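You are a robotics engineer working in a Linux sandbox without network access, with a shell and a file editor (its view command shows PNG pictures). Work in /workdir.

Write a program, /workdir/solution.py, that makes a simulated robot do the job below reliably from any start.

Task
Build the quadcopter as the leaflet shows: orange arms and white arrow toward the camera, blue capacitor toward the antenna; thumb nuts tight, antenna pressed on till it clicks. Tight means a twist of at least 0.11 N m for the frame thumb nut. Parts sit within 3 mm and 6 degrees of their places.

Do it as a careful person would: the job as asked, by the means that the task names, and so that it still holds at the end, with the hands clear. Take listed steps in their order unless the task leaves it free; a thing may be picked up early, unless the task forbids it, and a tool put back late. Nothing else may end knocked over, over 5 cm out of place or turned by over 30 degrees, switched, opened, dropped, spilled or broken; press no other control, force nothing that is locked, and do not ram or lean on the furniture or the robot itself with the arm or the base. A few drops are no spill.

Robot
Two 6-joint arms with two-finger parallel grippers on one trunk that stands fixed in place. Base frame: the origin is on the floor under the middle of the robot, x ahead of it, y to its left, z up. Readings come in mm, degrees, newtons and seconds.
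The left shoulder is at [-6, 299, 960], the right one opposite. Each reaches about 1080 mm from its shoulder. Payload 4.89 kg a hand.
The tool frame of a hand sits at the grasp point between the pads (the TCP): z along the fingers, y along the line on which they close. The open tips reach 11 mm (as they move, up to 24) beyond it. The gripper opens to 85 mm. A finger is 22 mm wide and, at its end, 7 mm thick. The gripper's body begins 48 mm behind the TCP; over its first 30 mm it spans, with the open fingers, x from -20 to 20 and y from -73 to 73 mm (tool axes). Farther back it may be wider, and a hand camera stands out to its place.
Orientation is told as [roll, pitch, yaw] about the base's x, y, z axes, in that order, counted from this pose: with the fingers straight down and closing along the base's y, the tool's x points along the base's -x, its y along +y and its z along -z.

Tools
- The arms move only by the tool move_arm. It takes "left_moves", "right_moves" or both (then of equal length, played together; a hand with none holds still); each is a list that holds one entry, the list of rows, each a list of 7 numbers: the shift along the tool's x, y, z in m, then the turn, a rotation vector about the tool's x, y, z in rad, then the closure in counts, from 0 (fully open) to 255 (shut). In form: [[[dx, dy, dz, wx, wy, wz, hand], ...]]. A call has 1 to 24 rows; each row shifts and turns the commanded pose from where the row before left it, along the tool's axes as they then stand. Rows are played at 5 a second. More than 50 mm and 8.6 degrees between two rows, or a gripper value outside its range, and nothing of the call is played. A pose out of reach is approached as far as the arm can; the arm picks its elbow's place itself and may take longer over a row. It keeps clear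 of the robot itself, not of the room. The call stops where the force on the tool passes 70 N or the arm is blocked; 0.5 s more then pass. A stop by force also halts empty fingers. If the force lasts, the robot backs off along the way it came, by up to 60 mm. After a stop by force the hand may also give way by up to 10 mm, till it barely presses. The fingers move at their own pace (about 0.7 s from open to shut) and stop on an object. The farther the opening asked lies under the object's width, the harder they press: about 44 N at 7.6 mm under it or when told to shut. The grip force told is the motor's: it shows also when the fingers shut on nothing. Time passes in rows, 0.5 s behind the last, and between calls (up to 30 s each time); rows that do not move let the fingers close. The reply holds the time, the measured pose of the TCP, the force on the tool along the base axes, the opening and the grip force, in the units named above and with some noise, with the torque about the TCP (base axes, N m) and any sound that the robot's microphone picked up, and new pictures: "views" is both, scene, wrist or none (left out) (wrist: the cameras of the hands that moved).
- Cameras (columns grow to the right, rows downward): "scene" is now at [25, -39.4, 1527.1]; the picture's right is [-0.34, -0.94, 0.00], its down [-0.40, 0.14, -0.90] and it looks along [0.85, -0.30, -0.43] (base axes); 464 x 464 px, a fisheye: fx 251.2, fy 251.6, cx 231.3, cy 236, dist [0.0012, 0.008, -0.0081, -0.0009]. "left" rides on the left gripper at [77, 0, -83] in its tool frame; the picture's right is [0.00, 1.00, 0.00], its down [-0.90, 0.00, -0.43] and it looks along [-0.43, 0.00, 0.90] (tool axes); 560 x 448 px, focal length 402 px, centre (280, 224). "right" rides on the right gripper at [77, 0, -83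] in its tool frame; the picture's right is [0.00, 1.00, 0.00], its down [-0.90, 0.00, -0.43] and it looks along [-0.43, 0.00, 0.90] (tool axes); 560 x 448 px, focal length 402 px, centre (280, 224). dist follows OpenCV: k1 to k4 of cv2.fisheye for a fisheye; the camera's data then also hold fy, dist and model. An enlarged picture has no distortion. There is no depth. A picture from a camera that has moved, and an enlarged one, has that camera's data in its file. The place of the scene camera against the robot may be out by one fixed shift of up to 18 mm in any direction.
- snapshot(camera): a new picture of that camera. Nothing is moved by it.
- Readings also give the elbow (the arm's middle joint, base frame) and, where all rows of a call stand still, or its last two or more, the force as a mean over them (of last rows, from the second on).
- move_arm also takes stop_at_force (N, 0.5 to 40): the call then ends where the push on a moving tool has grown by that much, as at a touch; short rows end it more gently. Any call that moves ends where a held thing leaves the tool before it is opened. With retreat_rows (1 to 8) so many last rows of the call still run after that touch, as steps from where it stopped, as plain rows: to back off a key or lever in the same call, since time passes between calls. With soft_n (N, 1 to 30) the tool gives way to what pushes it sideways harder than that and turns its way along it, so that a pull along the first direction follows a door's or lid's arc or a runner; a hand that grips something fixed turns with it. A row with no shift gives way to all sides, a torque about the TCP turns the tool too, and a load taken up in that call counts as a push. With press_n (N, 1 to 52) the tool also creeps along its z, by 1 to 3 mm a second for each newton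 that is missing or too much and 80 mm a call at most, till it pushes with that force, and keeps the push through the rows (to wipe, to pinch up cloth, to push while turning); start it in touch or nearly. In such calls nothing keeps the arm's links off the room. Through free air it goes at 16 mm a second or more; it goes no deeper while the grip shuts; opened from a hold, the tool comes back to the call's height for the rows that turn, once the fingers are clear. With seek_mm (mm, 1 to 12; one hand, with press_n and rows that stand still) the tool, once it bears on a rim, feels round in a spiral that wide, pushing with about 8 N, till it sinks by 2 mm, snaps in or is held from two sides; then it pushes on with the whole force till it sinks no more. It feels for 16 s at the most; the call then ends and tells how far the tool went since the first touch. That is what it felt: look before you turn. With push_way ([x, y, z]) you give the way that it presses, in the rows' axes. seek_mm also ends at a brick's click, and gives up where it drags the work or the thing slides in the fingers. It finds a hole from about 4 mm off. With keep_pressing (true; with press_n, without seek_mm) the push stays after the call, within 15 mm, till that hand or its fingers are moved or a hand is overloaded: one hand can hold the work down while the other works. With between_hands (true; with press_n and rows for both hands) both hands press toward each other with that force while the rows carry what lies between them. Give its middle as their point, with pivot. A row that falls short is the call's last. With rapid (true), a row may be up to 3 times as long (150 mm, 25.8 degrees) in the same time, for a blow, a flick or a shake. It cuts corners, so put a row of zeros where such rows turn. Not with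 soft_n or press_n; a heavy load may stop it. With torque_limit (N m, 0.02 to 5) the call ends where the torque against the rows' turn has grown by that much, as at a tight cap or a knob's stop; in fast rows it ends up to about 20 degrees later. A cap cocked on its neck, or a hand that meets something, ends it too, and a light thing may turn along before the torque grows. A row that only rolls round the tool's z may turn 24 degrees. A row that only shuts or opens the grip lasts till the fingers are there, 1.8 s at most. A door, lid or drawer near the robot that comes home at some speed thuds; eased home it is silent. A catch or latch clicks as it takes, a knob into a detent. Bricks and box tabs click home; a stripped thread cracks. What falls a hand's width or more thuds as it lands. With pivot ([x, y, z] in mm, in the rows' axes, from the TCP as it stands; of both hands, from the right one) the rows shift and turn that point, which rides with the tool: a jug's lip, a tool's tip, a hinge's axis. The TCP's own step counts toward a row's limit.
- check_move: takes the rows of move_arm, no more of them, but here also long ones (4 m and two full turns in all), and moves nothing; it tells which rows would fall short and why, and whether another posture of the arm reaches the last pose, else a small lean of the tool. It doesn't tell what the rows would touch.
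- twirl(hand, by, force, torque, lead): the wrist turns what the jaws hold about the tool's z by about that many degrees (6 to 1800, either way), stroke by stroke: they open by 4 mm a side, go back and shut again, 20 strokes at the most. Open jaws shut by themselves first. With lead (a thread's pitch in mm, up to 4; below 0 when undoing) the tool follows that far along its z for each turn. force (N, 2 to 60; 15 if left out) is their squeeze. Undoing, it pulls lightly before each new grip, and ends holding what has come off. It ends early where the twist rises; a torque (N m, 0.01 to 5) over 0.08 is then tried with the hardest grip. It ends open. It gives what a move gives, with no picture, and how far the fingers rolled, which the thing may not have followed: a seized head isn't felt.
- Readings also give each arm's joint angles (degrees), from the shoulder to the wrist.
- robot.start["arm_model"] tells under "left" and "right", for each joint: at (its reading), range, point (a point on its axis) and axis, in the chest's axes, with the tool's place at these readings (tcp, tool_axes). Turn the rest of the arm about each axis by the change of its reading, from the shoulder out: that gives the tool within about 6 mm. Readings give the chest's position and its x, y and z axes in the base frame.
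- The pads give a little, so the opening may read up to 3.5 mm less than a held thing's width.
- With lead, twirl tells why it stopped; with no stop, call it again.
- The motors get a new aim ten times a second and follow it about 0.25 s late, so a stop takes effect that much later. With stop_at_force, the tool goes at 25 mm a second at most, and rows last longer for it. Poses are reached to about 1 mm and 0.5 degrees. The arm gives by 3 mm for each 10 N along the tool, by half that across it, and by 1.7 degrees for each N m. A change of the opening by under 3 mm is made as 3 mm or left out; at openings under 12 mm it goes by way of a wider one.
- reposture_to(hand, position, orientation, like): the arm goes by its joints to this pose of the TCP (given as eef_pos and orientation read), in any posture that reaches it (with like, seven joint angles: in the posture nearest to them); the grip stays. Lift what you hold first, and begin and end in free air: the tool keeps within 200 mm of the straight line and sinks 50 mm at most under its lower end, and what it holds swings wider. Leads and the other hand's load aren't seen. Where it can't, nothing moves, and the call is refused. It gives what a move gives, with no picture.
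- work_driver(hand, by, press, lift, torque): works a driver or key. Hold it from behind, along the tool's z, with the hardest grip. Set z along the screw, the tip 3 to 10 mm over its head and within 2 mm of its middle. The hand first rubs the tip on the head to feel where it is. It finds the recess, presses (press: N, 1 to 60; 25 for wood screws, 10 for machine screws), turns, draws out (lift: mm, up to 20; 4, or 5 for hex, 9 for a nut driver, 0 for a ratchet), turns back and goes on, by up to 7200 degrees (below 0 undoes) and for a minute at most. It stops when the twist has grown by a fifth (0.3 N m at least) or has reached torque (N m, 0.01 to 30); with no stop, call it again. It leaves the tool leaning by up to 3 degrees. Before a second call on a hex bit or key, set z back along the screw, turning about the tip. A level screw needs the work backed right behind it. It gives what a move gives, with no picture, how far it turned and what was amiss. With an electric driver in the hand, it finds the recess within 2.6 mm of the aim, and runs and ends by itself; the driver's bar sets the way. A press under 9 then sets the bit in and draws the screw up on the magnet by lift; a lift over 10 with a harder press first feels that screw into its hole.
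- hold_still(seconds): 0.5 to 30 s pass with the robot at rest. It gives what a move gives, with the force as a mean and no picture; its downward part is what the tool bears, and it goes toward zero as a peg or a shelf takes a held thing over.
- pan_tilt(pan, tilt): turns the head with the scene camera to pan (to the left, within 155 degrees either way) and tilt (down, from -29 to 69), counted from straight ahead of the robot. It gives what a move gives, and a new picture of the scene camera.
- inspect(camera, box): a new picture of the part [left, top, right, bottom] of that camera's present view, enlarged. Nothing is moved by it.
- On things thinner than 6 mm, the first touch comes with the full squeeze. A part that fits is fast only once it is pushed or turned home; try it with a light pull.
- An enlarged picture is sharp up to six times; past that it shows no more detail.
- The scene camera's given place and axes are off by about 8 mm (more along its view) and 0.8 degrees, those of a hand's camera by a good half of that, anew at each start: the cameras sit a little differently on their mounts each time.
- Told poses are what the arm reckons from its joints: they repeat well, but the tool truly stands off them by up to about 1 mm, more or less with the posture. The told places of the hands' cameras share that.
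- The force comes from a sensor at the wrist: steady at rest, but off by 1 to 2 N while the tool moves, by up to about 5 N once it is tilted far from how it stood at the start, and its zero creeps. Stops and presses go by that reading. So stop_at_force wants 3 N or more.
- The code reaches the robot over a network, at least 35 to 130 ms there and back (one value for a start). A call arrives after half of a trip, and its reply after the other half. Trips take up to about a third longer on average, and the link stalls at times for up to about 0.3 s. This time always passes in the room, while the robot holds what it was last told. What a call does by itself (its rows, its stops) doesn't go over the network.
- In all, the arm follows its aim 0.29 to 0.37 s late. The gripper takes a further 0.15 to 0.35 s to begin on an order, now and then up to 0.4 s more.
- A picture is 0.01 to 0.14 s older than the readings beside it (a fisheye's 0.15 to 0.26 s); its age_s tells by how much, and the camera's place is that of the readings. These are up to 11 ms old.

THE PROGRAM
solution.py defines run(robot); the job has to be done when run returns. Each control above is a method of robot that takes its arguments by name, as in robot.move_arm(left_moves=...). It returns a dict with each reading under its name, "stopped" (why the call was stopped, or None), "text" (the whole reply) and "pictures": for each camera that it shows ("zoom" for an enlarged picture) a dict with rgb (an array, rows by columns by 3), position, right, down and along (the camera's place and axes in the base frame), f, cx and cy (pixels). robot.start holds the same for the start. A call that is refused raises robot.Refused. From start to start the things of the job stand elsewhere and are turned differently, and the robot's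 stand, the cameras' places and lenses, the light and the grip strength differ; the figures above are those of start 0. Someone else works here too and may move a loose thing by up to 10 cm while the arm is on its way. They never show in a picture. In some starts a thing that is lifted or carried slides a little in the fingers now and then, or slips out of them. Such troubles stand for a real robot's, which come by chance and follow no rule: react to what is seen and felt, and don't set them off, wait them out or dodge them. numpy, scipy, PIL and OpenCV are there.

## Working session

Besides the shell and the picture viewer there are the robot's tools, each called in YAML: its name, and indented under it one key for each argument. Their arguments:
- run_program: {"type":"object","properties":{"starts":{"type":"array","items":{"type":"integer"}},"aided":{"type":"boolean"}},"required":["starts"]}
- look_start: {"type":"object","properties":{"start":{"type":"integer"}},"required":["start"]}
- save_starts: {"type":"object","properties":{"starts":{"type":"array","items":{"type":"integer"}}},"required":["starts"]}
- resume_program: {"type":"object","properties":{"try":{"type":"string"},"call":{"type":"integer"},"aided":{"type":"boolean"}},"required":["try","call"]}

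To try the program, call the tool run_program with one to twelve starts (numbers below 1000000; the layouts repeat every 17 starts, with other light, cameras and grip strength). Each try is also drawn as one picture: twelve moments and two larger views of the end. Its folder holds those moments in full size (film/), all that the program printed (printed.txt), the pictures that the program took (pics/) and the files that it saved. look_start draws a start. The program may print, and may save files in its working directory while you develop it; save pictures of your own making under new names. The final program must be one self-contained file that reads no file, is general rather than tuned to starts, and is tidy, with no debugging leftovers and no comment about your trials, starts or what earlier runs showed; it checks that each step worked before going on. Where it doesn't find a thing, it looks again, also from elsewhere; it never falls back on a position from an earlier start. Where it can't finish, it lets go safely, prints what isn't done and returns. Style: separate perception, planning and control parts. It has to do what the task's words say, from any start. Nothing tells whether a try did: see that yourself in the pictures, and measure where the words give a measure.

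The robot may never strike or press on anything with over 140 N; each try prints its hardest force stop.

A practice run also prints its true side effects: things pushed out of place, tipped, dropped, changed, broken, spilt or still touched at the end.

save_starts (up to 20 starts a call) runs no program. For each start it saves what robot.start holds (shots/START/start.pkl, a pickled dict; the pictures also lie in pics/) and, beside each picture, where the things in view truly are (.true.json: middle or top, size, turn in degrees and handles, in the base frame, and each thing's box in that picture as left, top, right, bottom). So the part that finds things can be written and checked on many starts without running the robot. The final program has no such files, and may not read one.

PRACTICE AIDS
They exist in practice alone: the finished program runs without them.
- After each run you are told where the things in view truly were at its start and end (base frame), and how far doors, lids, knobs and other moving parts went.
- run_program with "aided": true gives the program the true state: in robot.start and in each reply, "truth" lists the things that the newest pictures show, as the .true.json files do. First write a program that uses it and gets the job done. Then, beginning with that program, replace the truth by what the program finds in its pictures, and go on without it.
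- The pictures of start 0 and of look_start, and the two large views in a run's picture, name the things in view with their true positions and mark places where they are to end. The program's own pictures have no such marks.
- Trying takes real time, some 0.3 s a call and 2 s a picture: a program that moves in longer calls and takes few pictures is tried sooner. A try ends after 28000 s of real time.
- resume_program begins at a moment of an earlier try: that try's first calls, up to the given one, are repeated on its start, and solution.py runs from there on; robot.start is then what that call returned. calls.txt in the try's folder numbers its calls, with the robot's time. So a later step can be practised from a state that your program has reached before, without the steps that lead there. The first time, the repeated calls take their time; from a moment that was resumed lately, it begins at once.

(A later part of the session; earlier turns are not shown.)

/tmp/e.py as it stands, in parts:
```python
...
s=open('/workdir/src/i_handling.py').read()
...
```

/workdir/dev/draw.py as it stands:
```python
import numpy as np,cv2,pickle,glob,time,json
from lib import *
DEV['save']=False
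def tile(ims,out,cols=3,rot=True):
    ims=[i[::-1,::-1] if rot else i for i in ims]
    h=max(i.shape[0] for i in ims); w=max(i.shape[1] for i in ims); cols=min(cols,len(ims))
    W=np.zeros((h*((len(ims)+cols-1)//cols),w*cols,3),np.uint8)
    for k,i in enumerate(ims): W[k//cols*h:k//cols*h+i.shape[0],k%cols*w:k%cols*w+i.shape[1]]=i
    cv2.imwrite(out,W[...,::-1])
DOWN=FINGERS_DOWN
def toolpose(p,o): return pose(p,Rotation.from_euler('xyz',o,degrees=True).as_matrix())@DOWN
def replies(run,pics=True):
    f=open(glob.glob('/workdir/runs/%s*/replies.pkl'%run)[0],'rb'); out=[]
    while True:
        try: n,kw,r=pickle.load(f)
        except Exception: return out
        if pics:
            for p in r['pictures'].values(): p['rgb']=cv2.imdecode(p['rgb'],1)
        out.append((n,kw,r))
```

run_program:
  starts: [314,315,316,317]

```text
start 314: the program ran to its end; ended at 1579 s after 800 calls; force stops 0; side effects: none; picture: runs/042_start314/film.png
truly, at the start (base frame, mm): bottom plate middle [897.0, -305.0, 767.0], turned 115.0 degrees; orange motor arm middle [762.0, -11.0, 769.0], turned -86.0 degrees; standoff middle [737.0, -517.0, 758.0], turned -16.0 degrees; orange motor arm middle [861.0, -4.0, 769.0], turned -86.0 degrees; teal motor arm middle [812.0, -7.0, 769.0], turned -86.0 degrees; teal motor arm middle [911.0, -1.0, 769.0], turned -86.0 degrees; standoff middle [813.0, -581.0, 758.0], turned 142.0 degrees; clamp plate middle [887.0, -547.0, 765.0], turned 141.0 degrees; speed controller board middle [835.0, -487.0, 749.0], turned -90.0 degrees; flight controller board middle [893.0, -493.0, 748.0], turned -90.0 degrees; nose camera middle [912.0, 131.0, 757.0], turned 86.0 degrees; top plate middle [816.0, -688.0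, 755.0], turned 0.0 degrees; frame thumb nut middle [688.0, -537.0, 746.0], turned 14.0 degrees; frame thumb nut middle [711.0, -627.0, 750.0], turned -52.0 degrees; frame thumb nut middle [685.0, -692.0, 746.0], turned -51.0 degrees; tail antenna middle [865.0, 126.0, 780.0], turned -86.0 degrees
truly, at the end (base frame, mm): bottom plate middle [790.0, -287.0, 767.0], turned 90.0 degrees; orange motor arm middle [735.0, -212.0, 765.0], turned 134.0 degrees; orange motor arm middle [846.0, -212.0, 765.0], turned 45.0 degrees; teal motor arm middle [845.0, -347.0, 765.0], turned -46.0 degrees; standoff middle [769.0, -311.0, 772.0], turned -58.0 degrees; teal motor arm middle [734.0, -346.0, 765.0], turned -136.0 degrees; clamp plate middle [790.0, -279.0, 768.0], turned 89.0 degrees; speed controller board middle [790.0, -288.0, 766.0], turned 89.0 degrees; nose camera middle [791.0, -214.0, 764.0], turned 90.0 degrees; top plate middle [790.0, -279.0, 788.0], turned -91.0 degrees; frame thumb nut middle [811.0, -312.0, 795.0], turned -149.0 degrees; frame thumb nut middle [769.0, -311.0, 795.0], turned -91.0 degrees; tail antenna middle [790.0, -362.0, 791.0], turned -114.0 degrees; plate tray middle [814.0, -586.0, 748.0], turned -91.0 degrees
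The quadcopter is built.

start 315: the program ran to its end; ended at 1632 s after 808 calls; force stops 0; side effects: none; picture: runs/042_start315/film.png
truly, at the start (base frame, mm): bottom plate middle [811.0, -256.0, 767.0], turned -29.0 degrees; orange motor arm middle [741.0, 50.0, 769.0], turned -92.0 degrees; standoff middle [810.0, -350.0, 754.0], turned -8.0 degrees; orange motor arm middle [841.0, 47.0, 769.0], turned -92.0 degrees; teal motor arm middle [791.0, 48.0, 769.0], turned -92.0 degrees; standoff middle [690.0, -508.0, 754.0], turned -32.0 degrees; teal motor arm middle [891.0, 45.0, 769.0], turned -92.0 degrees; standoff middle [778.0, -589.0, 758.0], turned -8.0 degrees; clamp plate middle [888.0, -478.0, 765.0], turned 97.0 degrees; speed controller board middle [835.0, -437.0, 749.0], turned -90.0 degrees; flight controller board middle [893.0, -443.0, 748.0], turned -90.0 degrees; nose camera middle [765.0, 157.0, 757.0], turned 67.0 degrees; top plate middle [816.0, -638.0, 755.0], turned 0.0 degrees; frame thumb nut middle [739.0, -383.0, 746.0], turned -44.0 degrees; frame thumb nut middle [688.0, -554.0, 746.0], turned -27.0 degrees; frame thumb nut middle [763.0, -517.0, 750.0], turned -20.0 degrees
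truly, at the end (base frame, mm): bottom plate middle [792.0, -231.0, 767.0], turned -91.0 degrees; orange motor arm middle [847.0, -306.0, 765.0], turned -46.0 degrees; orange motor arm middle [735.0, -305.0, 765.0], turned -136.0 degrees; teal motor arm middle [736.0, -171.0, 765.0], turned 134.0 degrees; standoff middle [771.0, -206.0, 772.0], turned -108.0 degrees; teal motor arm middle [848.0, -172.0, 765.0], turned 45.0 degrees; clamp plate middle [792.0, -238.0, 768.0], turned -91.0 degrees; speed controller board middle [792.0, -230.0, 766.0], turned -91.0 degrees; flight controller board middle [793.0, -239.0, 773.0], turned -91.0 degrees; top plate middle [792.0, -238.0, 788.0], turned 89.0 degrees; frame thumb nut middle [813.0, -206.0, 795.0], turned 6.0 degrees; frame thumb nut middle [771.0, -206.0, 795.0], turned -45.0 degrees; tail antenna middle [793.0, -156.0, 791.0], turned -110.0 degrees; plate tray middle [812.0, -530.0, 748.0], turned -90.0 degrees
The quadcopter is built.

start 316: the program ran to its end; ended at 1640 s after 832 calls; force stops 0; side effects: none; picture: runs/042_start316/film.png
truly, at the start (base frame, mm): bottom plate middle [905.0, -241.0, 767.0], turned 69.0 degrees; orange motor arm middle [793.0, -3.0, 769.0], turned -90.0 degrees; standoff middle [834.0, -468.0, 758.0], turned -96.0 degrees; orange motor arm middle [893.0, -3.0, 769.0], turned -90.0 degrees; standoff middle [832.0, -593.0, 758.0], turned -130.0 degrees; teal motor arm middle [843.0, -3.0, 769.0], turned -90.0 degrees; standoff middle [1043.0, -584.0, 754.0], turned -12.0 degrees; teal motor arm middle [943.0, -3.0, 769.0], turned -90.0 degrees; standoff middle [748.0, -571.0, 758.0], turned -145.0 degrees; clamp plate middle [941.0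, -576.0, 764.0], turned -128.0 degrees; speed controller board middle [882.0, -484.0, 749.0], turned -96.0 degrees; flight controller board middle [939.0, -496.0, 748.0], turned -96.0 degrees; top plate middle [844.0, -683.0, 755.0], turned -6.0 degrees; frame thumb nut middle [797.0, -453.0, 750.0], turned -3.0 degrees; frame thumb nut middle [863.0, -631.0, 750.0], turned -169.0 degrees; frame thumb nut middle [822.0, -526.0, 750.0], turned -68.0 degrees
truly, at the end (base frame, mm): bottom plate middle [841.0, -288.0, 767.0], turned 88.0 degrees; orange motor arm middle [787.0, -211.0, 765.0], turned 134.0 degrees; orange motor arm middle [898.0, -214.0, 765.0], turned 44.0 degrees; teal motor arm middle [895.0, -348.0, 765.0], turned -46.0 degrees; standoff middle [819.0, -311.0, 772.0], turned 60.0 degrees; teal motor arm middle [783.0, -345.0, 765.0], turned -136.0 degrees; clamp plate middle [841.0, -280.0, 768.0], turned 88.0 degrees; nose camera middle [844.0, -214.0, 764.0], turned 88.0 degrees; top plate middle [841.0, -280.0, 788.0], turned 88.0 degrees; frame thumb nut middle [819.0, -312.0, 795.0], turned 49.0 degrees; frame thumb nut middle [861.0, -313.0, 795.0], turned 108.0 degrees; tail antenna middle [839.0, -362.0, 791.0], turned 148.0 degrees
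Trying again: the right arm did not get there (stopped in row 7 (right hand): the held thing left the tool; the commanded pose is now the measured one).
The quadcopter is built.

start 317: the program ran to its end; ended at 1709 s after 805 calls; force stops 0; side effects: none; picture: runs/042_start317/film.png
truly, at the start (base frame, mm): bottom plate middle [869.0, -168.0, 767.0], turned -46.0 degrees; orange motor arm middle [813.0, 90.0, 769.0], turned -88.0 degrees; standoff middle [795.0, -369.0, 758.0], turned 158.0 degrees; orange motor arm middle [913.0, 93.0, 769.0], turned -88.0 degrees; standoff middle [1013.0, -447.0, 754.0], turned -108.0 degrees; teal motor arm middle [863.0, 92.0, 769.0], turned -88.0 degrees; standoff middle [765.0, -536.0, 758.0], turned -51.0 degrees; teal motor arm middle [981.0, 236.0, 764.0], turned 104.0 degrees; standoff middle [835.0, -451.0, 758.0], turned -96.0 degrees; clamp plate middle [865.0, -555.0, 767.0], turned 17.0 degrees; speed controller board middle [877.0, -368.0, 749.0], turned -89.0 degrees; flight controller board middle [935.0, -373.0, 748.0], turned -89.0 degrees; nose camera middle [868.0, 224.0, 757.0], turned -9.0 degrees; top plate middle [862.0, -570.0, 755.0], turned 1.0 degrees; frame thumb nut middle [753.0, -346.0, 750.0], turned 66.0 degrees; frame thumb nut middle [764.0, -435.0, 750.0], turned -129.0 degrees
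truly, at the end (base frame, mm): bottom plate middle [840.0, -163.0, 767.0], turned -92.0 degrees; orange motor arm middle [894.0, -238.0, 765.0], turned -46.0 degrees; orange motor arm middle [783.0, -236.0, 765.0], turned -136.0 degrees; teal motor arm middle [785.0, -103.0, 765.0], turned 135.0 degrees; teal motor arm middle [897.0, -104.0, 765.0], turned 45.0 degrees; standoff middle [820.0, -138.0, 772.0], turned 173.0 degrees; clamp plate middle [840.0, -170.0, 768.0], turned 88.0 degrees; top plate middle [840.0, -170.0, 788.0], turned 88.0 degrees; frame thumb nut middle [862.0, -139.0, 795.0], turned 64.0 degrees; frame thumb nut middle [820.0, -138.0, 795.0], turned -27.0 degrees; tail antenna middle [842.0, -88.0, 791.0], turned -115.0 degrees
The quadcopter is built.
```

```bash
cd /workdir && cat dev/ends.py; python3 dev/ends.py 042
```

```text
import sys,glob,cv2,numpy as np
rows=[]
for d in sorted(glob.glob(f'runs/{sys.argv[1]}_start*')):
    p=sorted(glob.glob(d+'/pics/*_right.png'),key=lambda s:int(s.split('/')[-1].split('_')[0]))[-2:]
    ims=[cv2.imread(x) for x in p]
    im=np.vstack(ims); cv2.putText(im,d.split('_')[-1],(5,20),0,0.7,(0,255,255),2)
    rows.append(cv2.resize(im,None,fx=0.8,fy=0.8,interpolation=cv2.INTER_AREA))
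cv2.imwrite('pics/a.png',np.hstack(rows))
```

View /workdir/pics/a.png

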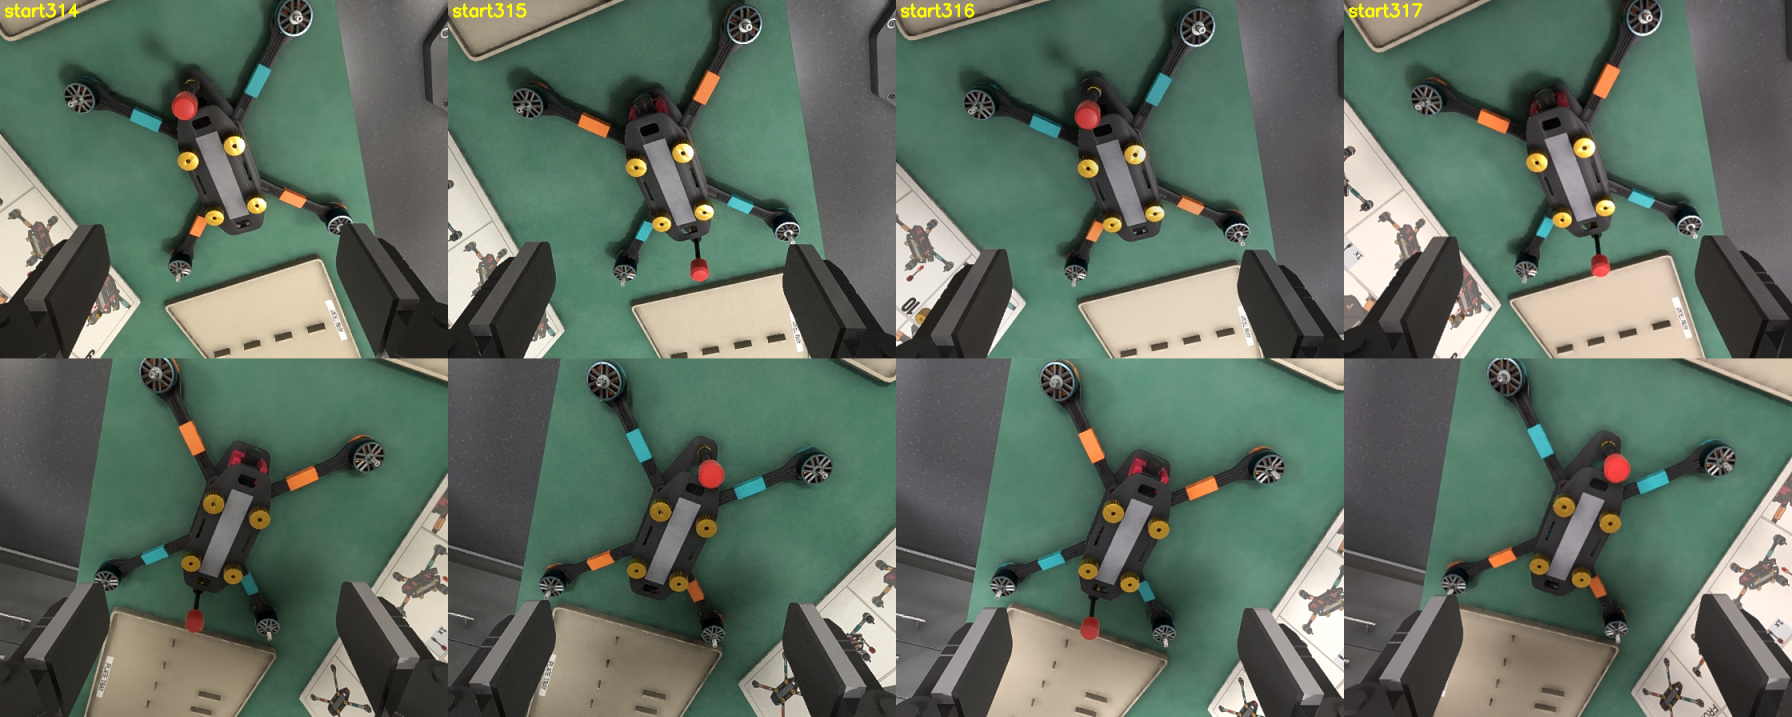

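run_program:
  starts: [318,319,320,321]

```text
start 318: the program ran to its end; ended at 1498 s after 740 calls; force stops 0; side effects: none; picture: runs/043_start318/film.png
truly, at the start (base frame, mm): bottom plate middle [757.0, -190.0, 767.0], turned 59.0 degrees; orange motor arm middle [690.0, 96.0, 769.0], turned -92.0 degrees; standoff middle [660.0, -400.0, 758.0], turned 85.0 degrees; orange motor arm middle [790.0, 91.0, 769.0], turned -92.0 degrees; standoff middle [893.0, -451.0, 754.0], turned 136.0 degrees; teal motor arm middle [740.0, 94.0, 769.0], turned -92.0 degrees; standoff middle [854.0, -440.0, 758.0], turned 141.0 degrees; teal motor arm middle [839.0, 89.0, 769.0], turned -92.0 degrees; standoff middle [643.0, -529.0, 754.0], turned 129.0 degrees; clamp plate middle [665.0, -622.0, 762.0], turned -61.0 degrees; speed controller board middle [759.0, -407.0, 749.0], turned -54.0 degrees; flight controller board middle [843.0, -393.0, 748.0], turned -90.0 degrees; nose camera middle [755.0, 211.0, 757.0], turned -34.0 degrees; top plate middle [766.0, -588.0, 755.0], turned 0.0 degrees; frame thumb nut middle [694.0, -469.0, 750.0], turned -165.0 degrees; frame thumb nut middle [722.0, -521.0, 750.0], turned 138.0 degrees
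truly, at the end (base frame, mm): bottom plate middle [742.0, -199.0, 767.0], turned 89.0 degrees; orange motor arm middle [687.0, -124.0, 765.0], turned 134.0 degrees; standoff middle [763.0, -224.0, 772.0], turned 21.0 degrees; orange motor arm middle [798.0, -124.0, 765.0], turned 45.0 degrees; teal motor arm middle [797.0, -259.0, 765.0], turned -46.0 degrees; standoff middle [721.0, -223.0, 772.0], turned -133.0 degrees; teal motor arm middle [685.0, -257.0, 765.0], turned -136.0 degrees; clamp plate middle [742.0, -191.0, 768.0], turned 89.0 degrees; nose camera middle [743.0, -125.0, 764.0], turned 89.0 degrees; top plate middle [742.0, -192.0, 788.0], turned 89.0 degrees; frame thumb nut middle [762.0, -224.0, 795.0], turned 173.0 degrees; frame thumb nut middle [720.0, -223.0, 795.0], turned 79.0 degrees; tail antenna middle [741.0, -273.0, 791.0], turned -131.0 degrees; plate tray middle [761.0, -485.0, 748.0], turned -90.0 degrees
The quadcopter is built.

start 319: the program ran to its end; ended at 1534 s after 730 calls; force stops 0; side effects: none; picture: runs/043_start319/film.png
truly, at the start (base frame, mm): bottom plate middle [860.0, -306.0, 767.0], turned 56.0 degrees; orange motor arm middle [743.0, -3.0, 769.0], turned -90.0 degrees; standoff middle [784.0, -470.0, 758.0], turned -145.0 degrees; orange motor arm middle [843.0, -3.0, 769.0], turned -90.0 degrees; standoff middle [829.0, -619.0, 758.0], turned 168.0 degrees; teal motor arm middle [793.0, -3.0, 769.0], turned -90.0 degrees; standoff middle [723.0, -643.0, 758.0], turned -6.0 degrees; teal motor arm middle [893.0, -3.0, 769.0], turned -90.0 degrees; standoff middle [796.0, -558.0, 758.0], turned -145.0 degrees; clamp plate middle [802.0, -713.0, 767.0], turned 79.0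 degrees; speed controller board middle [859.0, -488.0, 749.0], turned -93.0 degrees; nose camera middle [735.0, 148.0, 757.0], turned -62.0 degrees; top plate middle [829.0, -688.0, 755.0], turned -3.0 degrees; frame thumb nut middle [745.0, -472.0, 750.0], turned -173.0 degrees; frame thumb nut middle [689.0, -598.0, 746.0], turned -90.0 degrees; tail antenna middle [855.0, 127.0, 780.0], turned -90.0 degrees
truly, at the end (base frame, mm): bottom plate middle [791.0, -310.0, 767.0], turned 88.0 degrees; orange motor arm middle [737.0, -234.0, 765.0], turned 133.0 degrees; orange motor arm middle [847.0, -236.0, 765.0], turned 46.0 degrees; teal motor arm middle [846.0, -370.0, 765.0], turned -45.0 degrees; teal motor arm middle [732.0, -367.0, 765.0], turned -137.0 degrees; standoff middle [769.0, -334.0, 772.0], turned -15.0 degrees; clamp plate middle [790.0, -302.0, 768.0], turned 88.0 degrees; nose camera middle [793.0, -237.0, 764.0], turned 88.0 degrees; top plate middle [790.0, -303.0, 788.0], turned -92.0 degrees; frame thumb nut middle [811.0, -335.0, 795.0], turned -38.0 degrees; frame thumb nut middle [769.0, -334.0, 795.0], turned -74.0 degrees; tail antenna middle [788.0, -385.0, 791.0], turned -114.0 degrees; plate tray middle [829.0, -586.0, 748.0], turned -93.0 degrees
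Trying again: the fingers did not close on the flight controller.
The quadcopter is built.

start 320: the program ran to its end; ended at 1555 s after 780 calls; force stops 0; side effects: none; picture: runs/043_start320/film.png
truly, at the start (base frame, mm): bottom plate middle [834.0, -187.0, 767.0], turned -106.0 degrees; orange motor arm middle [728.0, 99.0, 769.0], turned -91.0 degrees; standoff middle [792.0, -366.0, 758.0], turned -91.0 degrees; orange motor arm middle [828.0, 97.0, 769.0], turned -91.0 degrees; teal motor arm middle [778.0, 98.0, 769.0], turned -91.0 degrees; teal motor arm middle [878.0, 97.0, 769.0], turned -91.0 degrees; standoff middle [721.0, -464.0, 758.0], turned -15.0 degrees; clamp plate middle [852.0, -612.0, 767.0], turned 100.0 degrees; speed controller board middle [842.0, -378.0, 749.0], turned -91.0 degrees; flight controller board middle [900.0, -386.0, 748.0], turned -91.0 degrees; nose camera middle [756.0, 224.0, 757.0], turned -91.0 degrees; top plate middle [820.0, -580.0, 755.0], turned -1.0 degrees; frame thumb nut middle [741.0, -352.0, 750.0], turned 67.0 degrees; frame thumb nut middle [720.0, -425.0, 750.0], turned 1.0 degrees; frame thumb nut middle [761.0, -426.0, 750.0], turned -7.0 degrees; frame thumb nut middle [831.0, -465.0, 750.0], turned 11.0 degrees
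truly, at the end (base frame, mm): bottom plate middle [792.0, -181.0, 767.0], turned -91.0 degrees; orange motor arm middle [847.0, -256.0, 765.0], turned -46.0 degrees; standoff middle [770.0, -220.0, 772.0], turned 42.0 degrees; orange motor arm middle [736.0, -255.0, 765.0], turned -135.0 degrees; standoff middle [772.0, -157.0, 772.0], turned 22.0 degrees; teal motor arm middle [736.0, -122.0, 765.0], turned 135.0 degrees; teal motor arm middle [848.0, -121.0, 765.0], turned 45.0 degrees; clamp plate middle [792.0, -189.0, 768.0], turned -91.0 degrees; speed controller board middle [792.0, -180.0, 766.0], turned -91.0 degrees; top plate middle [792.0, -188.0, 788.0], turned 89.0 degrees; frame thumb nut middle [771.0, -220.0, 795.0], turned 100.0 degrees; frame thumb nut middle [813.0, -157.0, 795.0], turned -30.0 degrees; frame thumb nut middle [771.0, -156.0, 795.0], turned 2.0 degrees; tail antenna middle [793.0, -106.0, 791.0], turned -119.0 degrees; plate tray middle [818.0, -475.0, 748.0], turned -92.0 degrees
The quadcopter is built.

start 321: the program ran to its end; ended at 1717 s after 854 calls; force stops 0; side effects: none; picture: runs/043_start321/film.png
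truly, at the start (base frame, mm): bottom plate middle [805.0, -138.0, 767.0], turned -20.0 degrees; orange motor arm middle [743.0, 97.0, 769.0], turned -90.0 degrees; standoff middle [720.0, -634.0, 754.0], turned -159.0 degrees; orange motor arm middle [843.0, 97.0, 769.0], turned -90.0 degrees; standoff middle [987.0, -426.0, 754.0], turned 161.0 degrees; teal motor arm middle [793.0, 97.0, 769.0], turned -90.0 degrees; standoff middle [701.0, -521.0, 758.0], turned -59.0 degrees; teal motor arm middle [893.0, 97.0, 769.0], turned -90.0 degrees; standoff middle [701.0, -548.0, 758.0], turned -103.0 degrees; clamp plate middle [771.0, -576.0, 767.0], turned -74.0 degrees; speed controller board middle [818.0, -374.0, 749.0], turned -88.0 degrees; flight controller board middle [876.0, -378.0, 748.0], turned -88.0 degrees; nose camera middle [960.0, 240.0, 753.0], turned 9.0 degrees; top plate middle [807.0, -576.0, 755.0], turned 2.0 degrees; frame thumb nut middle [768.0, -364.0, 750.0], turned -71.0 degrees; frame thumb nut middle [881.0, -445.0, 750.0], turned 58.0 degrees
truly, at the end (base frame, mm): bottom plate middle [792.0, -172.0, 767.0], turned -91.0 degrees; orange motor arm middle [846.0, -247.0, 765.0], turned -46.0 degrees; orange motor arm middle [735.0, -246.0, 765.0], turned -136.0 degrees; teal motor arm middle [736.0, -112.0, 765.0], turned 134.0 degrees; standoff middle [772.0, -147.0, 772.0], turned 15.0 degrees; teal motor arm middle [848.0, -113.0, 765.0], turned 45.0 degrees; standoff middle [771.0, -211.0, 772.0], turned 30.0 degrees; clamp plate middle [792.0, -180.0, 768.0], turned 89.0 degrees; top plate middle [792.0, -180.0, 788.0], turned 89.0 degrees; frame thumb nut middle [771.0, -147.0, 795.0], turned -28.0 degrees; frame thumb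 nut middle [813.0, -148.0, 795.0], turned -143.0 degrees; tail antenna middle [793.0, -97.0, 791.0], turned -112.0 degrees; plate tray middle [798.0, -475.0, 748.0], turned -88.0 degrees
Trying again: the right arm did not get there (stopped in row 14 (right hand): the held thing left the tool; the commanded pose is now the measured one).
Trying again: the right arm did not get there (out of reach).
The quadcopter is built.
```

```bash
cd /workdir && python3 dev/ends.py 043
```

```text
(no output)
```

View /workdir/pics/a.png

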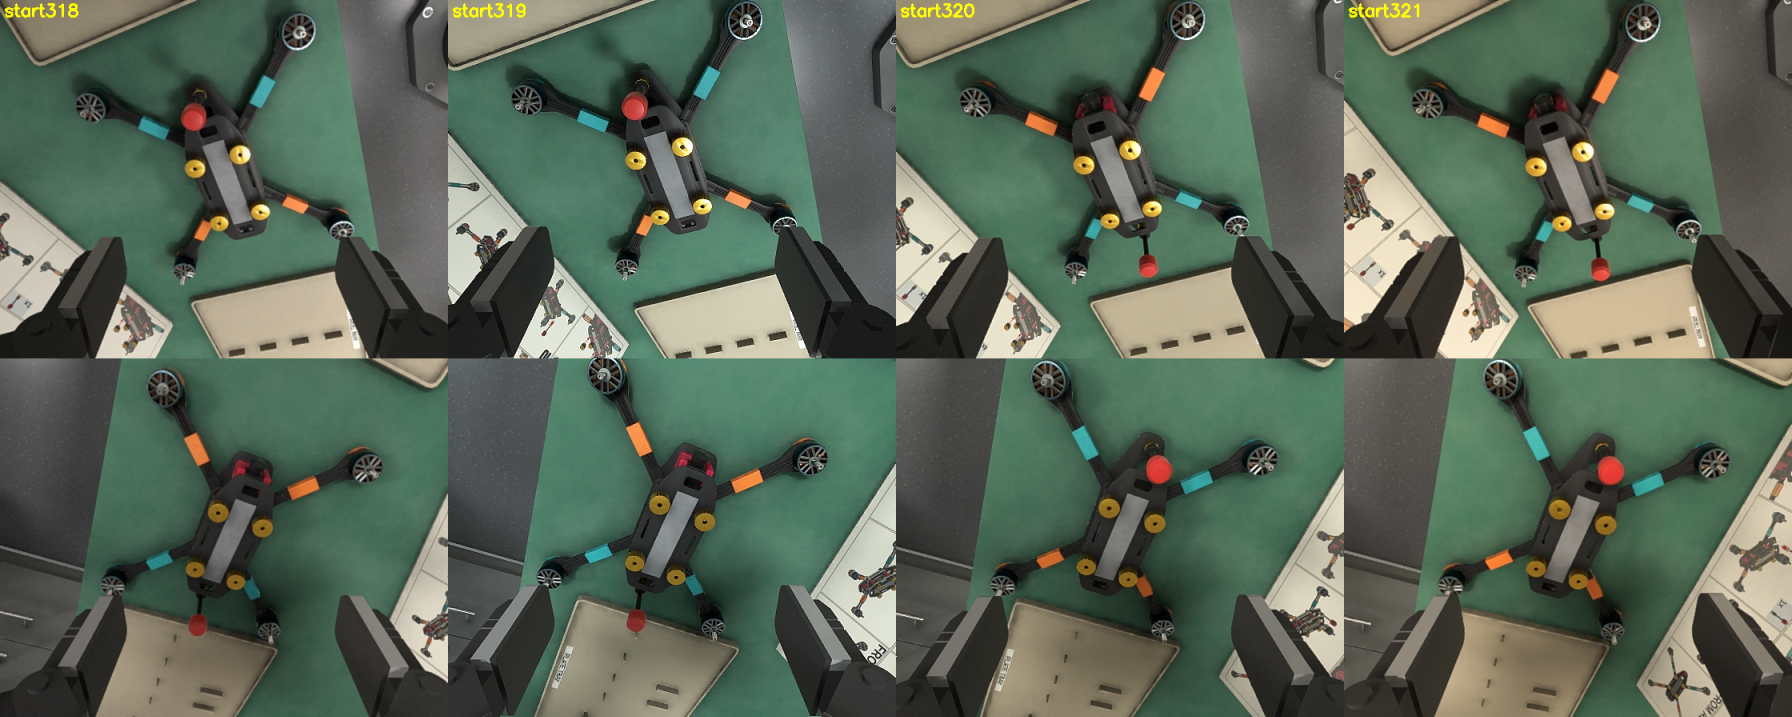

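```bash
cd /workdir && timeout 560 python3 dev/t60.py 043_start319 042_start317 043_start318 2>&1 | grep site; cat dev/t62.py; grep -n "" runs/043_start321/calls.txt | awk '/stop|reach|left the/' | head
```

```text
043_start319 site 791.6 -302.4 87.9 sup 0.91 |   0.4 deg  0.4 mm (0.82) |   2.7 deg  2.6 mm (0.83) |   2.7 deg  2.5 mm (0.81) |   0.2 deg  0.5 mm (0.73)
042_start317 site 839.9 -170.0 -91.7 sup 0.89 |   0.7 deg  0.7 mm (0.81) |   1.1 deg  1.2 mm (0.64) |   1.5 deg  1.9 mm (0.72) |   1.4 deg  1.8 mm (0.76)
043_start318 site 742.7 -189.5 89.1 sup 0.88 |   0.3 deg  0.5 mm (0.79) |   1.1 deg  1.4 mm (0.78) |   0.1 deg  0.7 mm (0.81) |   0.3 deg  0.7 mm (0.67)
from fp import *
import sys,lib
lib.DEV['quiet']=True
run=sys.argv[1]
P=Pics(run); P.survey(); b=P.b; b.loose=[]
views=[P.view(n) for n in [n for n in P.names if n.endswith('_right')][-2:]]
s=b.sight(views[0]); spot=views[0].on_plane(np.array([280,224.]),TABLE_Z+30)
m=s.best_match(FINISHED_DRONE,[shift(spot[0],spot[1],TABLE_Z)@turn('z',a) for a in range(0,360,10)],60,10)
site=shift(*m.pose[:2,3],TABLE_Z)@turn('z',heading(m.pose))
stages={n:Shape(BOTTOM_PLATE.pieces+[p.moved(s) for k,s in LEAFLET_STEPS[4:n] for p in k.pieces]) for n in range(4,19)}
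stage=18; rows=[]
for n in P.names[26:][::-1]:
    if 'left' in n: continue
    v=P.view(n,opening=30 if 'zoom' in n else 85.2)
    if v.focal>900 or np.linalg.norm((v.told-site)[:2,3])>260: continue
    arms=[Body(k,site@st) for k,st in LEAFLET_STEPS[:4]]
    if not v.faces(Body(stages[stage],site)): continue
    fs={k:fit_body(Body(stages[k],site),[v],belief((2,2,.15),(.05,.05,2)),(3,1.5,0.8),arms) for k in range(max(stage-2,4),stage+1)}
    k=max(fs,key=lambda k:fs[k].support+0.01*(k-stage)); f=fs[k]
    if f.support<0.65 or f.length<350: continue
    stage=k; site=f.pose; out=[]
    for kd,st in LEAFLET_STEPS[:4]:
        g=site@st
        if not v.holds(v.project(place(g,(80,0,5))),5): out.append('     '); continue
        fa=fit_body(Body(kd,g),[v],belief((.4,.4,.3),(.3,.5,4),g,g[:3,:3]@np.array([-7.5,0,0])),(5,3,1.5,0.8),[Body(stages[k],site)])
        out.append('%5.1f'%heading(inverse(g)@fa.pose) if fa.support>0.55 and fa.length>120 else '    ?')
    rows.append('%-10s st %2d %.1f %.1f %6.1f | %s'%(n,k,*site[:2,3],heading(site),' '.join(out)))
print(run); print('\n'.join(rows[::-1]))
```

```bash
cd /workdir && timeout 570 python3 dev/t62.py 043_start319 2>&1 | tail -50
```

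```text
043_start319
180_zoom   st  4 790.3 -300.2   90.3 |               0.2      
196_zoom   st  4 790.8 -300.2   90.2 |               0.2     ?
200_zoom   st  4 790.8 -300.0   90.3 |               0.4     ?
208_zoom   st  4 790.9 -300.1   90.2 |               0.4   0.0
231_zoom   st  4 790.5 -300.4   90.4 |                 ?   0.0
242_zoom   st  5 791.2 -301.4   89.7 |                        
259_zoom   st  5 791.4 -301.2   89.8 |     ?   1.5            
270_zoom   st  6 791.3 -301.4   89.7 |                        
307_zoom   st  6 791.2 -301.1   89.8 |     ?   1.6            
318_zoom   st  7 791.2 -301.6   89.6 |                        
334_zoom   st  7 791.3 -301.6   89.6 |     ?   1.6            
346_zoom   st  8 791.3 -301.3   89.6 |   0.6   1.4            
361_zoom   st  8 791.2 -301.6   89.6 |         1.4         0.3
372_zoom   st  8 791.4 -301.9   89.7 |                        
376_right  st  8 791.0 -301.7   89.8 |               1.0      
386_zoom   st  8 791.4 -301.2   89.6 |   0.9   1.7            
397_zoom   st 10 791.2 -301.4   89.6 |                        
411_zoom   st 10 791.2 -301.5   89.7 |         1.3     ?      
422_zoom   st 11 791.4 -301.3   89.7 |                        
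436_zoom   st 11 791.7 -301.6   89.5 |     ?                  
450_zoom   st 12 791.9 -301.1   89.8 |                        
465_zoom   st 12 791.6 -301.5   89.9 |                 ?     ?
477_zoom   st 13 791.7 -301.8   89.8 |                 ?     ?
491_zoom   st 13 792.2 -301.6   89.9 |           ?            
550_zoom   st 14 791.2 -302.1   88.2 |           ?   2.6      
608_zoom   st 15 791.4 -302.2   88.3 |           ?            
687_zoom   st 16 791.2 -302.0   88.0 |           ?     ?      
761_zoom   st 17 792.1 -302.4   88.0 |         2.6     ?      
783_right  st 18 791.6 -302.3   87.9 |     ?     ?   3.1     ?
785_right  st 18 791.6 -302.3   87.9 |   0.4   3.0     ?   0.4
```

```bash
cd /workdir && python3 dev/t64.py 041_start310 | cut -c1-130
```

```text
  6   0.0   0.0  0.00 |  0.3  0.3  0.2  0.1 | begin
 22   0.1   0.0  0.18 |  0.2  0.1 -0.0 -0.1 | 6 rows roll 1 w 18 z 830.1 F [-0.3  0.   1.2] T 0.01 
 24   0.1   0.0  0.13 |  0.1  0.2 -0.2  0.0 | 3 rows roll 1 w 18 z 827.0 F [-0.3  0.4  1.2] T 0.00 
 27   0.1   0.0  0.20 |  0.1  0.1 -0.1 -0.1 | 4 rows roll 1 w 18 z 824.9 F [-0.3  0.4  1.1] T 0.00 
 29  -0.3  -0.2  0.53 | -0.5 -0.4 -0.4 -0.3 | 5 rows roll 1 w 18 z 821.5 F [-1.9 -2.1  3.8] T 0.00 
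 31  -0.3  -0.0  0.53 | -0.5 -0.3 -0.4 -0.3 | 1 rows roll 1 w 18 z 821.4 F [-1.1 -2.2  3.7] T 0.00 
 33  -0.5   0.0  0.39 | -0.4 -0.2 -0.0 -0.1 | 8 rows roll 1 w 18 z 821.2 F [-0.2 -0.6  1.9] T 0.01 STOP
 35  -0.5   0.1  0.36 | -0.4 -0.2 -0.4 -0.1 | 12 rows roll -165 w 25 z 821.0 F [-0.1  0.3  1. ] T -0.01 
 37  -0.5   0.4 -0.10 |  0.4  0.1 -0.1  0.7 | 3 rows roll -165 w 18 z 821.1 F [-0.5 -0.1  1. ] T 0.00 
 39  -0.2   0.8 -0.66 |  1.2  0.8  0.3  1.3 | 16 rows roll 165 w 17 z 820.3 F [-0.1  3.2  3.4] T 0.02 
 41  -0.4   0.6 -0.45 |  0.9  0.6  0.4  1.0 | 19 rows roll -165 w 25 z 820.3 F [-0.5  0.   1. ] T 0.02 
 43  -0.4   0.4 -0.30 |  0.5  0.5  0.3  0.7 | 3 rows roll -165 w 18 z 820.4 F [-0.5  0.7  1.1] T 0.00 
 45  -0.3   0.3 -0.34 |  0.7  0.6  0.1  0.6 | 16 rows roll 165 w 18 z 819.6 F [1.3 2.2 3.2] T 0.02 
 47  -0.6   0.3 -0.10 |  0.2  0.4  0.2  0.5 | 19 rows roll -165 w 25 z 819.6 F [-0.4  0.3  0.9] T -0.01 
 49  -0.7   0.3 -0.17 |  0.2  0.5  0.1  0.6 | 3 rows roll -165 w 18 z 819.6 F [-0.5  0.2  0.9] T 0.00 
 51  -0.3   0.2 -0.28 |  0.5  0.8  0.5  0.4 | 16 rows roll 165 w 18 z 818.9 F [1.6 2.5 3. ] T 0.03 
 53  -0.4   0.2 -0.27 |  0.4  0.8  0.2  0.3 | 19 rows roll -165 w 25 z 819.2 F [0.  0.  0.9] T 0.02 
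 55  -0.4   0.3 -0.41 |  0.7  1.0  0.4  0.6 | 3 rows roll -165 w 17 z 819.3 F [-0.3 -0.8  1.1] T 0.01 
 57  -0.3   0.4 -0.54 |  0.8  1.3  0.8  0.8 | 16 rows roll 165 w 17 z 818.7 F [-0.2  1.6  4.8] T 0.02 
 59  -0.4   0.2 -0.49 |  0.6  1.2  0.5  0.6 | 19 rows roll -165 w 25 z 818.4 F [-0.4  0.1  0.8] T -0.01 
 61  -0.4   0.2 -0.50 |  0.6  1.2  0.4  0.6 | 3 rows roll -165 w 18 z 818.5 F [-0.7 -0.1  1.2] T -0.03 
 63  -0.4   0.4 -0.66 |  0.9  1.4  0.5  0.7 | 16 rows roll 165 w 18 z 818.1 F [0.1 1.8 5. ] T -0.01 
 65  -0.4   0.1 -0.51 |  0.5  1.3  0.5  0.5 | 19 rows roll -165 w 25 z 818.2 F [-0.2  0.3  1.1] T 0.01 
 67  -0.4   0.0 -0.60 |  0.7  1.4  0.6  0.7 | 3 rows roll -165 w 18 z 817.4 F [-0.1 -0.4  1.4] T 0.01 
 69  -0.5   0.3 -0.79 |  0.9  1.9  0.8  0.8 | 16 rows roll 165 w 18 z 816.6 F [1.8 1.4 2.8] T 0.01 
 71  -0.7   0.3 -0.38 |  0.2  1.8  1.0  0.4 | 19 rows roll -165 w 25 z 816.6 F [-0.3  0.   0.6] T 0.00 
 73  -0.7   0.4 -0.34 |  0.2  1.8  0.8  0.4 | 3 rows roll -165 w 17 z 817.8 F [-0.3 -0.2  1.1] T -0.01 
 75   0.1   0.4 -0.89 |  0.5  2.0  1.4  0.4 | 16 rows roll 23 w 17 z 817.4 F [-0.3  0.3  1.5] T -0.05 STOP
 77   0.1   0.5 -0.94 |  0.2  2.0  1.3  0.4 | 5 rows roll -0 w 25 z 818.8 F [-0.4  0.1  0.7] T 0.00 
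 79  -0.0   0.6 -0.96 |  0.2  1.9  1.5  0.5 | 3 rows roll -0 w 18 z 817.1 F [-0.2 -0.1  0.7] T 0.01 
 81  -0.0   0.7 -0.96 |  0.3  1.9  1.2  0.4 | 2 rows roll -0 w 18 z 817.1 F [-1.8 -0.2  6.9] T 0.01 
 83   0.0   0.8 -1.00 |  0.2  1.9  1.0  0.5 | 2 rows roll 5 w 18 z 817.0 F [-2.  -0.2  7.3] T 0.11 
 85   0.0   0.8 -1.05 |  0.4  2.0  1.1  0.6 | 2 rows roll 11 w 18 z 817.0 F [-1.8 -0.4  7.5] T 0.11 
 87   0.1   0.7 -1.03 |  0.3  2.0  1.1  0.4 | 2 rows roll 17 w 18 z 817.0 F [-2.  -0.2  7.3] T 0.11 
 89   0.1   0.8 -1.03 |  0.3  2.0  0.9  0.5 | 2 rows roll 23 w 18 z 817.0 F [-2.1 -0.7  7.3] T 0.12 
 91   0.1   0.8 -1.03 |  0.3  2.0  0.9  0.5 | 2 rows roll 29 w 18 z 817.0 F [-1.8 -0.3  7. ] T 0.15 
 93   0.2   0.8 -0.99 |  0.2  1.9  0.9  0.4 | 2 rows roll 35 w 18 z 816.8 F [ 1.  -0.9  6.7] T 0.10 
 95   0.1   0.7 -1.03 |  0.3  1.9  1.1  0.4 | 2 rows roll 41 w 18 z 816.6 F [-1.   0.1  7. ] T 0.04 
 97   0.1   0.9 -1.20 |  0.4  2.1  1.3  0.7 | 2 rows roll 48 w 18 z 816.5 F [ 0.5 -0.7  6.5] T -0.06 
 99   0.1   0.8 -1.13 |  0.4  2.1  1.2  0.6 | 2 rows roll 53 w 17 z 816.4 F [ 1.  -1.3  6.3] T 0.18 
101   0.1   0.9 -1.16 |  0.5  2.1  1.3  0.6 | 2 rows roll 59 w 17 z 816.3 F [ 1.1 -0.9  6.4] T 0.17 
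103  -0.0   0.9 -1.26 |  0.5  2.1  1.4  0.7 | 2 rows roll 65 w 17 z 816.3 F [ 0.5 -1.2  6.4] T 0.19 
105  -0.0   0.8 -1.24 |  0.5  2.2  1.2  0.6 | 2 rows roll 71 w 17 z 816.2 F [0.4 2.  4.7] T 0.25 
107  -0.3   0.6 -1.15 |  0.3  2.1  1.2  0.6 | 1 rows roll 71 w 17 z 816.2 F [2.2 1.3 2.4] T 0.15 
109  -0.4   0.7 -1.19 |  0.4  2.1  1.2  0.7 | 1 rows roll 71 w 22 z 816.2 F [-0.3  0.3  0.9] T 0.03 
111  -0.4   0.5 -1.18 |  0.3  2.2  1.5  0.6 | fitted
```

```bash
cd /workdir && cat runs/043_start321/printed.txt; grep -n "hold_still" runs/043_start321/calls.txt | head; grep -n "hold_still" runs/042_start316/calls.txt | head; sed -n 1,135p src/h_looking.py
```

```text
Trying again: the right arm did not get there (stopped in row 14 (right hand): the held thing left the tool; the commanded pose is now the measured one).
Trying again: the right arm did not get there (out of reach).
The quadcopter is built.
410:410 801.6 s hold_still
490:490 948.6 s hold_still
493:493 952.2 s hold_still
788:788 1560.5 s hold_still


SWEEP = {"left": [(730, 210), (940, 210), (940, 10), (730, 10)],
         "right": [(730, -220), (940, -220), (940, -440), (730, -440), (730, -660), (940, -660)]}
SWEEP_YAWS = (0, 50, -50)
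STUDY_YAWS = (65, 0, -65)
CALIBRATION_VIEWS = [(230, 0, 25), (220, 25, 20), (200, 60, 25), (200, 105, 20), (350, 20, 5), (300, -25, 40),
                     (185, -60, 25), (200, -105, 20)]     # span, yaw, tilt


class Scout:
    """Takes the hands' cameras to where they see what is needed."""

    def __init__(self, arms):
        self.arms, self.bench = arms, arms.bench
        self.yaws = itertools.cycle(SWEEP_YAWS)

    def aim_camera(self, hand, target, span, yaw, tilt):
        """Tells whether the hand could get to such a view of the target."""
        tool = viewpoint(hand.kinematics, self.arms.relief(), np.asarray(target, float), span, yaw, tilt)
        if tool is not None:
            self.arms.travel(hand, tool)
        return tool is not None

    def sweep(self):
        """Views of the whole bench, each time from another direction."""
        yaw, views = next(self.yaws), []
        for hand in self.arms.hands:
            hand.set_opening(FULLY_OPEN)
            for spot in SWEEP[hand.side]:
                if any(self.aim_camera(hand, (*spot, TABLE_Z), 410, angle, 10) for angle in (yaw, 0)):
                    views.append(hand.wide_view())
        return views

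    def survey(self):
        """Maps the bench and calibrates both cameras."""
        views = self.sweep()
        for hand in self.arms.hands:
            hand.eye.gains = colour_gains([view.raw for view in views if view.eye is hand.eye])
        self.bench.map_out(views)
        for hand in self.arms.hands:
            hand.kinematics.bench_ends = self.bench.outline[np.abs(self.bench.outline[:, 1]) > 0.9]
        self.bench.review(views, (*MOTOR_ARMS, BOTTOM_PLATE))
        plates, motor_arms = self.bench.of_kind(BOTTOM_PLATE), self.bench.of_kind(*MOTOR_ARMS)
        if not plates or not motor_arms:
            raise Trouble("the bottom plate and the motor arms are not all in sight")
        middle = np.mean([part.centre for part in motor_arms], axis=0) - (40, 0, 0)
        self.calibrate(self.arms.right, plates[0])
        self.calibrate(self.arms.left, min(motor_arms, key=lambda part: np.linalg.norm(part.centre - middle)))
        self.bench.map_out(views)
        self.bench.review(views)
        self.bench.search_missing(views)
        return True

    def calibrate(self, hand, part):
        """Learns how the camera sits on its mount, by looking at a part from all round."""
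        hand.eye.error, views, support = np.eye(4), [], 0.0
        for span, yaw, tilt in CALIBRATION_VIEWS:
            if self.aim_camera(hand, part.centre, span, yaw, tilt):
                views.append(hand.close_view(part.vertices(), 30))
                support = self.bench.calibrate(part, views)
        show("cal", views, [part])  #dev
        if len(views) < 5 or support < 0.65:
            raise Trouble(f"the {hand.side} camera could not be calibrated")

    def study(self, spot):
        """Looks closely at a place from three sides."""
        views = []
        for hand in sorted(self.arms.hands, key=lambda hand: np.linalg.norm((hand.kinematics.base - spot)[:2])):
            hand.set_opening(FULLY_OPEN)
            views += [hand.wide_view() for yaw in STUDY_YAWS
                      if self.aim_camera(hand, (*spot[:2], TABLE_Z + 15), 260, yaw, 20)]
            if len(views) > 1:
                return self.bench.scrutinise(views)

    def look_for(self, kind, spot=None):
        """Looks at the spot, then at the whole bench and at the drone, till no part of this kind is missing."""
        if spot is not None:
            self.study(spot)
        if self.bench.missing()[kind]:
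            self.bench.scrutinise(self.sweep())
        if self.bench.missing()[kind] and self.bench.fitted:
            self.study(self.bench.drone().centre)

    def find(self, kind):
        """Makes sure that a loose part of this kind is known."""
        for _ in SWEEP_YAWS:
            if not self.bench.of_kind(kind):
                self.look_for(kind)
        if not self.bench.of_kind(kind):
            raise Impasse(f"no {kind.name} is to be seen")

    def examine(self, hand, part, grip):
        """Measures a part and its neighbours from over the grip; tells whether the part lay as expected."""
        bench, expected = self.bench, part.pose
        self.arms.travel(hand, raised(part.pose @ grip.tool, LIFT), aside=50)
        hand.set_opening(FULLY_OPEN)
        wide = hand.wide_view()
        bench.review([wide])
        if part not in bench.loose:
            if bench.missing()[part.kind]:
                self.look_for(part.kind, part.centre)
            return False
        if distance(part.pose, expected) > 15 or angle_between(part.pose, expected) > 15:
            return False
        views = [hand.close_view(part.vertices(), 40)]
        self.arms.travel(hand, raised(part.pose @ grip.tool, 55))
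        views.append(hand.close_view(part.vertices(), 30))
        for other in bench.loose:
            if other is not part and part.near(other, 50):
                fit = bench.measure(other, [wide, views[-1]])
                other.pose = fit.pose if fit.support > GOOD_FIT and fit.length > 40 else other.pose
        fit = bench.identify(part, views)
        log("examined", part.kind.name, fmt(fit.pose), fit.support, fit.length)  #dev
        show("take", views, [part.at(fit.pose)], bench.bodies(but=[part]))  #dev
        if fit.support < FAIR_FIT:
            bench.loose.remove(part)
            raise Trouble(f"the {part.kind.name} does not look as it should")
        part.pose = part.kind.turned_like(fit.pose, expected)
        return True

    def inspect_drone(self):
        """The fitted parts that two views from opposite sides do not show in their places."""
        hand, views = self.arms.right, []
        hand.set_opening(FULLY_OPEN)
        for yaw in (70, -70):
            if self.aim_camera(hand, self.bench.drone().centre, 300, yaw, 30):
                views.append(hand.wide_view())
                self.bench.measure_drone(views[-1])
        return self.bench.out_of_place(views)
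```

```bash
cd /workdir && sed -n '405,412p;480,500p' runs/043_start321/calls.txt; ls runs/043_start321/pics | grep png | sort -n | awk -F_ '$1>395 && $1<530' | tr '\n' ' '; python3 - <<'E'
import cv2,glob,numpy as np
d='/workdir/runs/043_start321/pics/'
ps=sorted([p for p in glob.glob(d+'*.png') if 470<=int(p.split('/')[-1].split('_')[0])<=525],key=lambda s:int(s.split('/')[-1].split('_')[0]))[:15]
ims=[]
for p in ps:
    im=cv2.resize(cv2.imread(p),(350,280),interpolation=cv2.INTER_AREA); cv2.putText(im,p.split('/')[-1],(5,20),0,0.6,(0,255,255),2); ims.append(im)
while len(ims)%5: ims.append(ims[0]*0)
cv2.imwrite('/workdir/pics/b.png',np.vstack([np.hstack(ims[i:i+5]) for i in range(0,len(ims),5)]))
E
```

```text
405 793.9 s move_arm
406 795.6 s move_arm
407 795.7 s inspect
408 799.1 s move_arm
409 800.5 s move_arm
410 801.6 s hold_still
411 803.4 s move_arm
412 807.8 s move_arm
480 935.2 s move_arm
481 936.3 s move_arm
482 936.4 s inspect
483 938.7 s move_arm
484 940.6 s move_arm
485 941.9 s move_arm
486 942.0 s inspect
487 943.7 s move_arm
488 945.2 s move_arm
489 947.5 s move_arm
490 948.6 s hold_still
491 949.9 s move_arm
492 951.2 s move_arm
493 952.2 s hold_still
494 953.9 s move_arm
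495 956.4 s move_arm
496 956.4 s snapshot
497 959.5 s move_arm
498 959.5 s snapshot
499 962.6 s move_arm
500 962.7 s snapshot
398_zoom.png 402_zoom.png 406_zoom.png 414_zoom.png 417_right.png 418_zoom.png 420_zoom.png 426_zoom.png 428_zoom.png 432_zoom.png 439_zoom.png 442_right.png 443_zoom.png 445_zoom.png 451_zoom.png 457_right.png 459_right.png 461_right.png 464_right.png 465_zoom.png 467_zoom.png 473_zoom.png 475_zoom.png 479_zoom.png 487_zoom.png 490_right.png 491_zoom.png 493_zoom.png 499_zoom.png 502_zoom.png 506_zoom.png 513_zoom.png 516_right.png 517_zoom.png 519_zoom.png 526_zoom.png 529_zoom.png 
```

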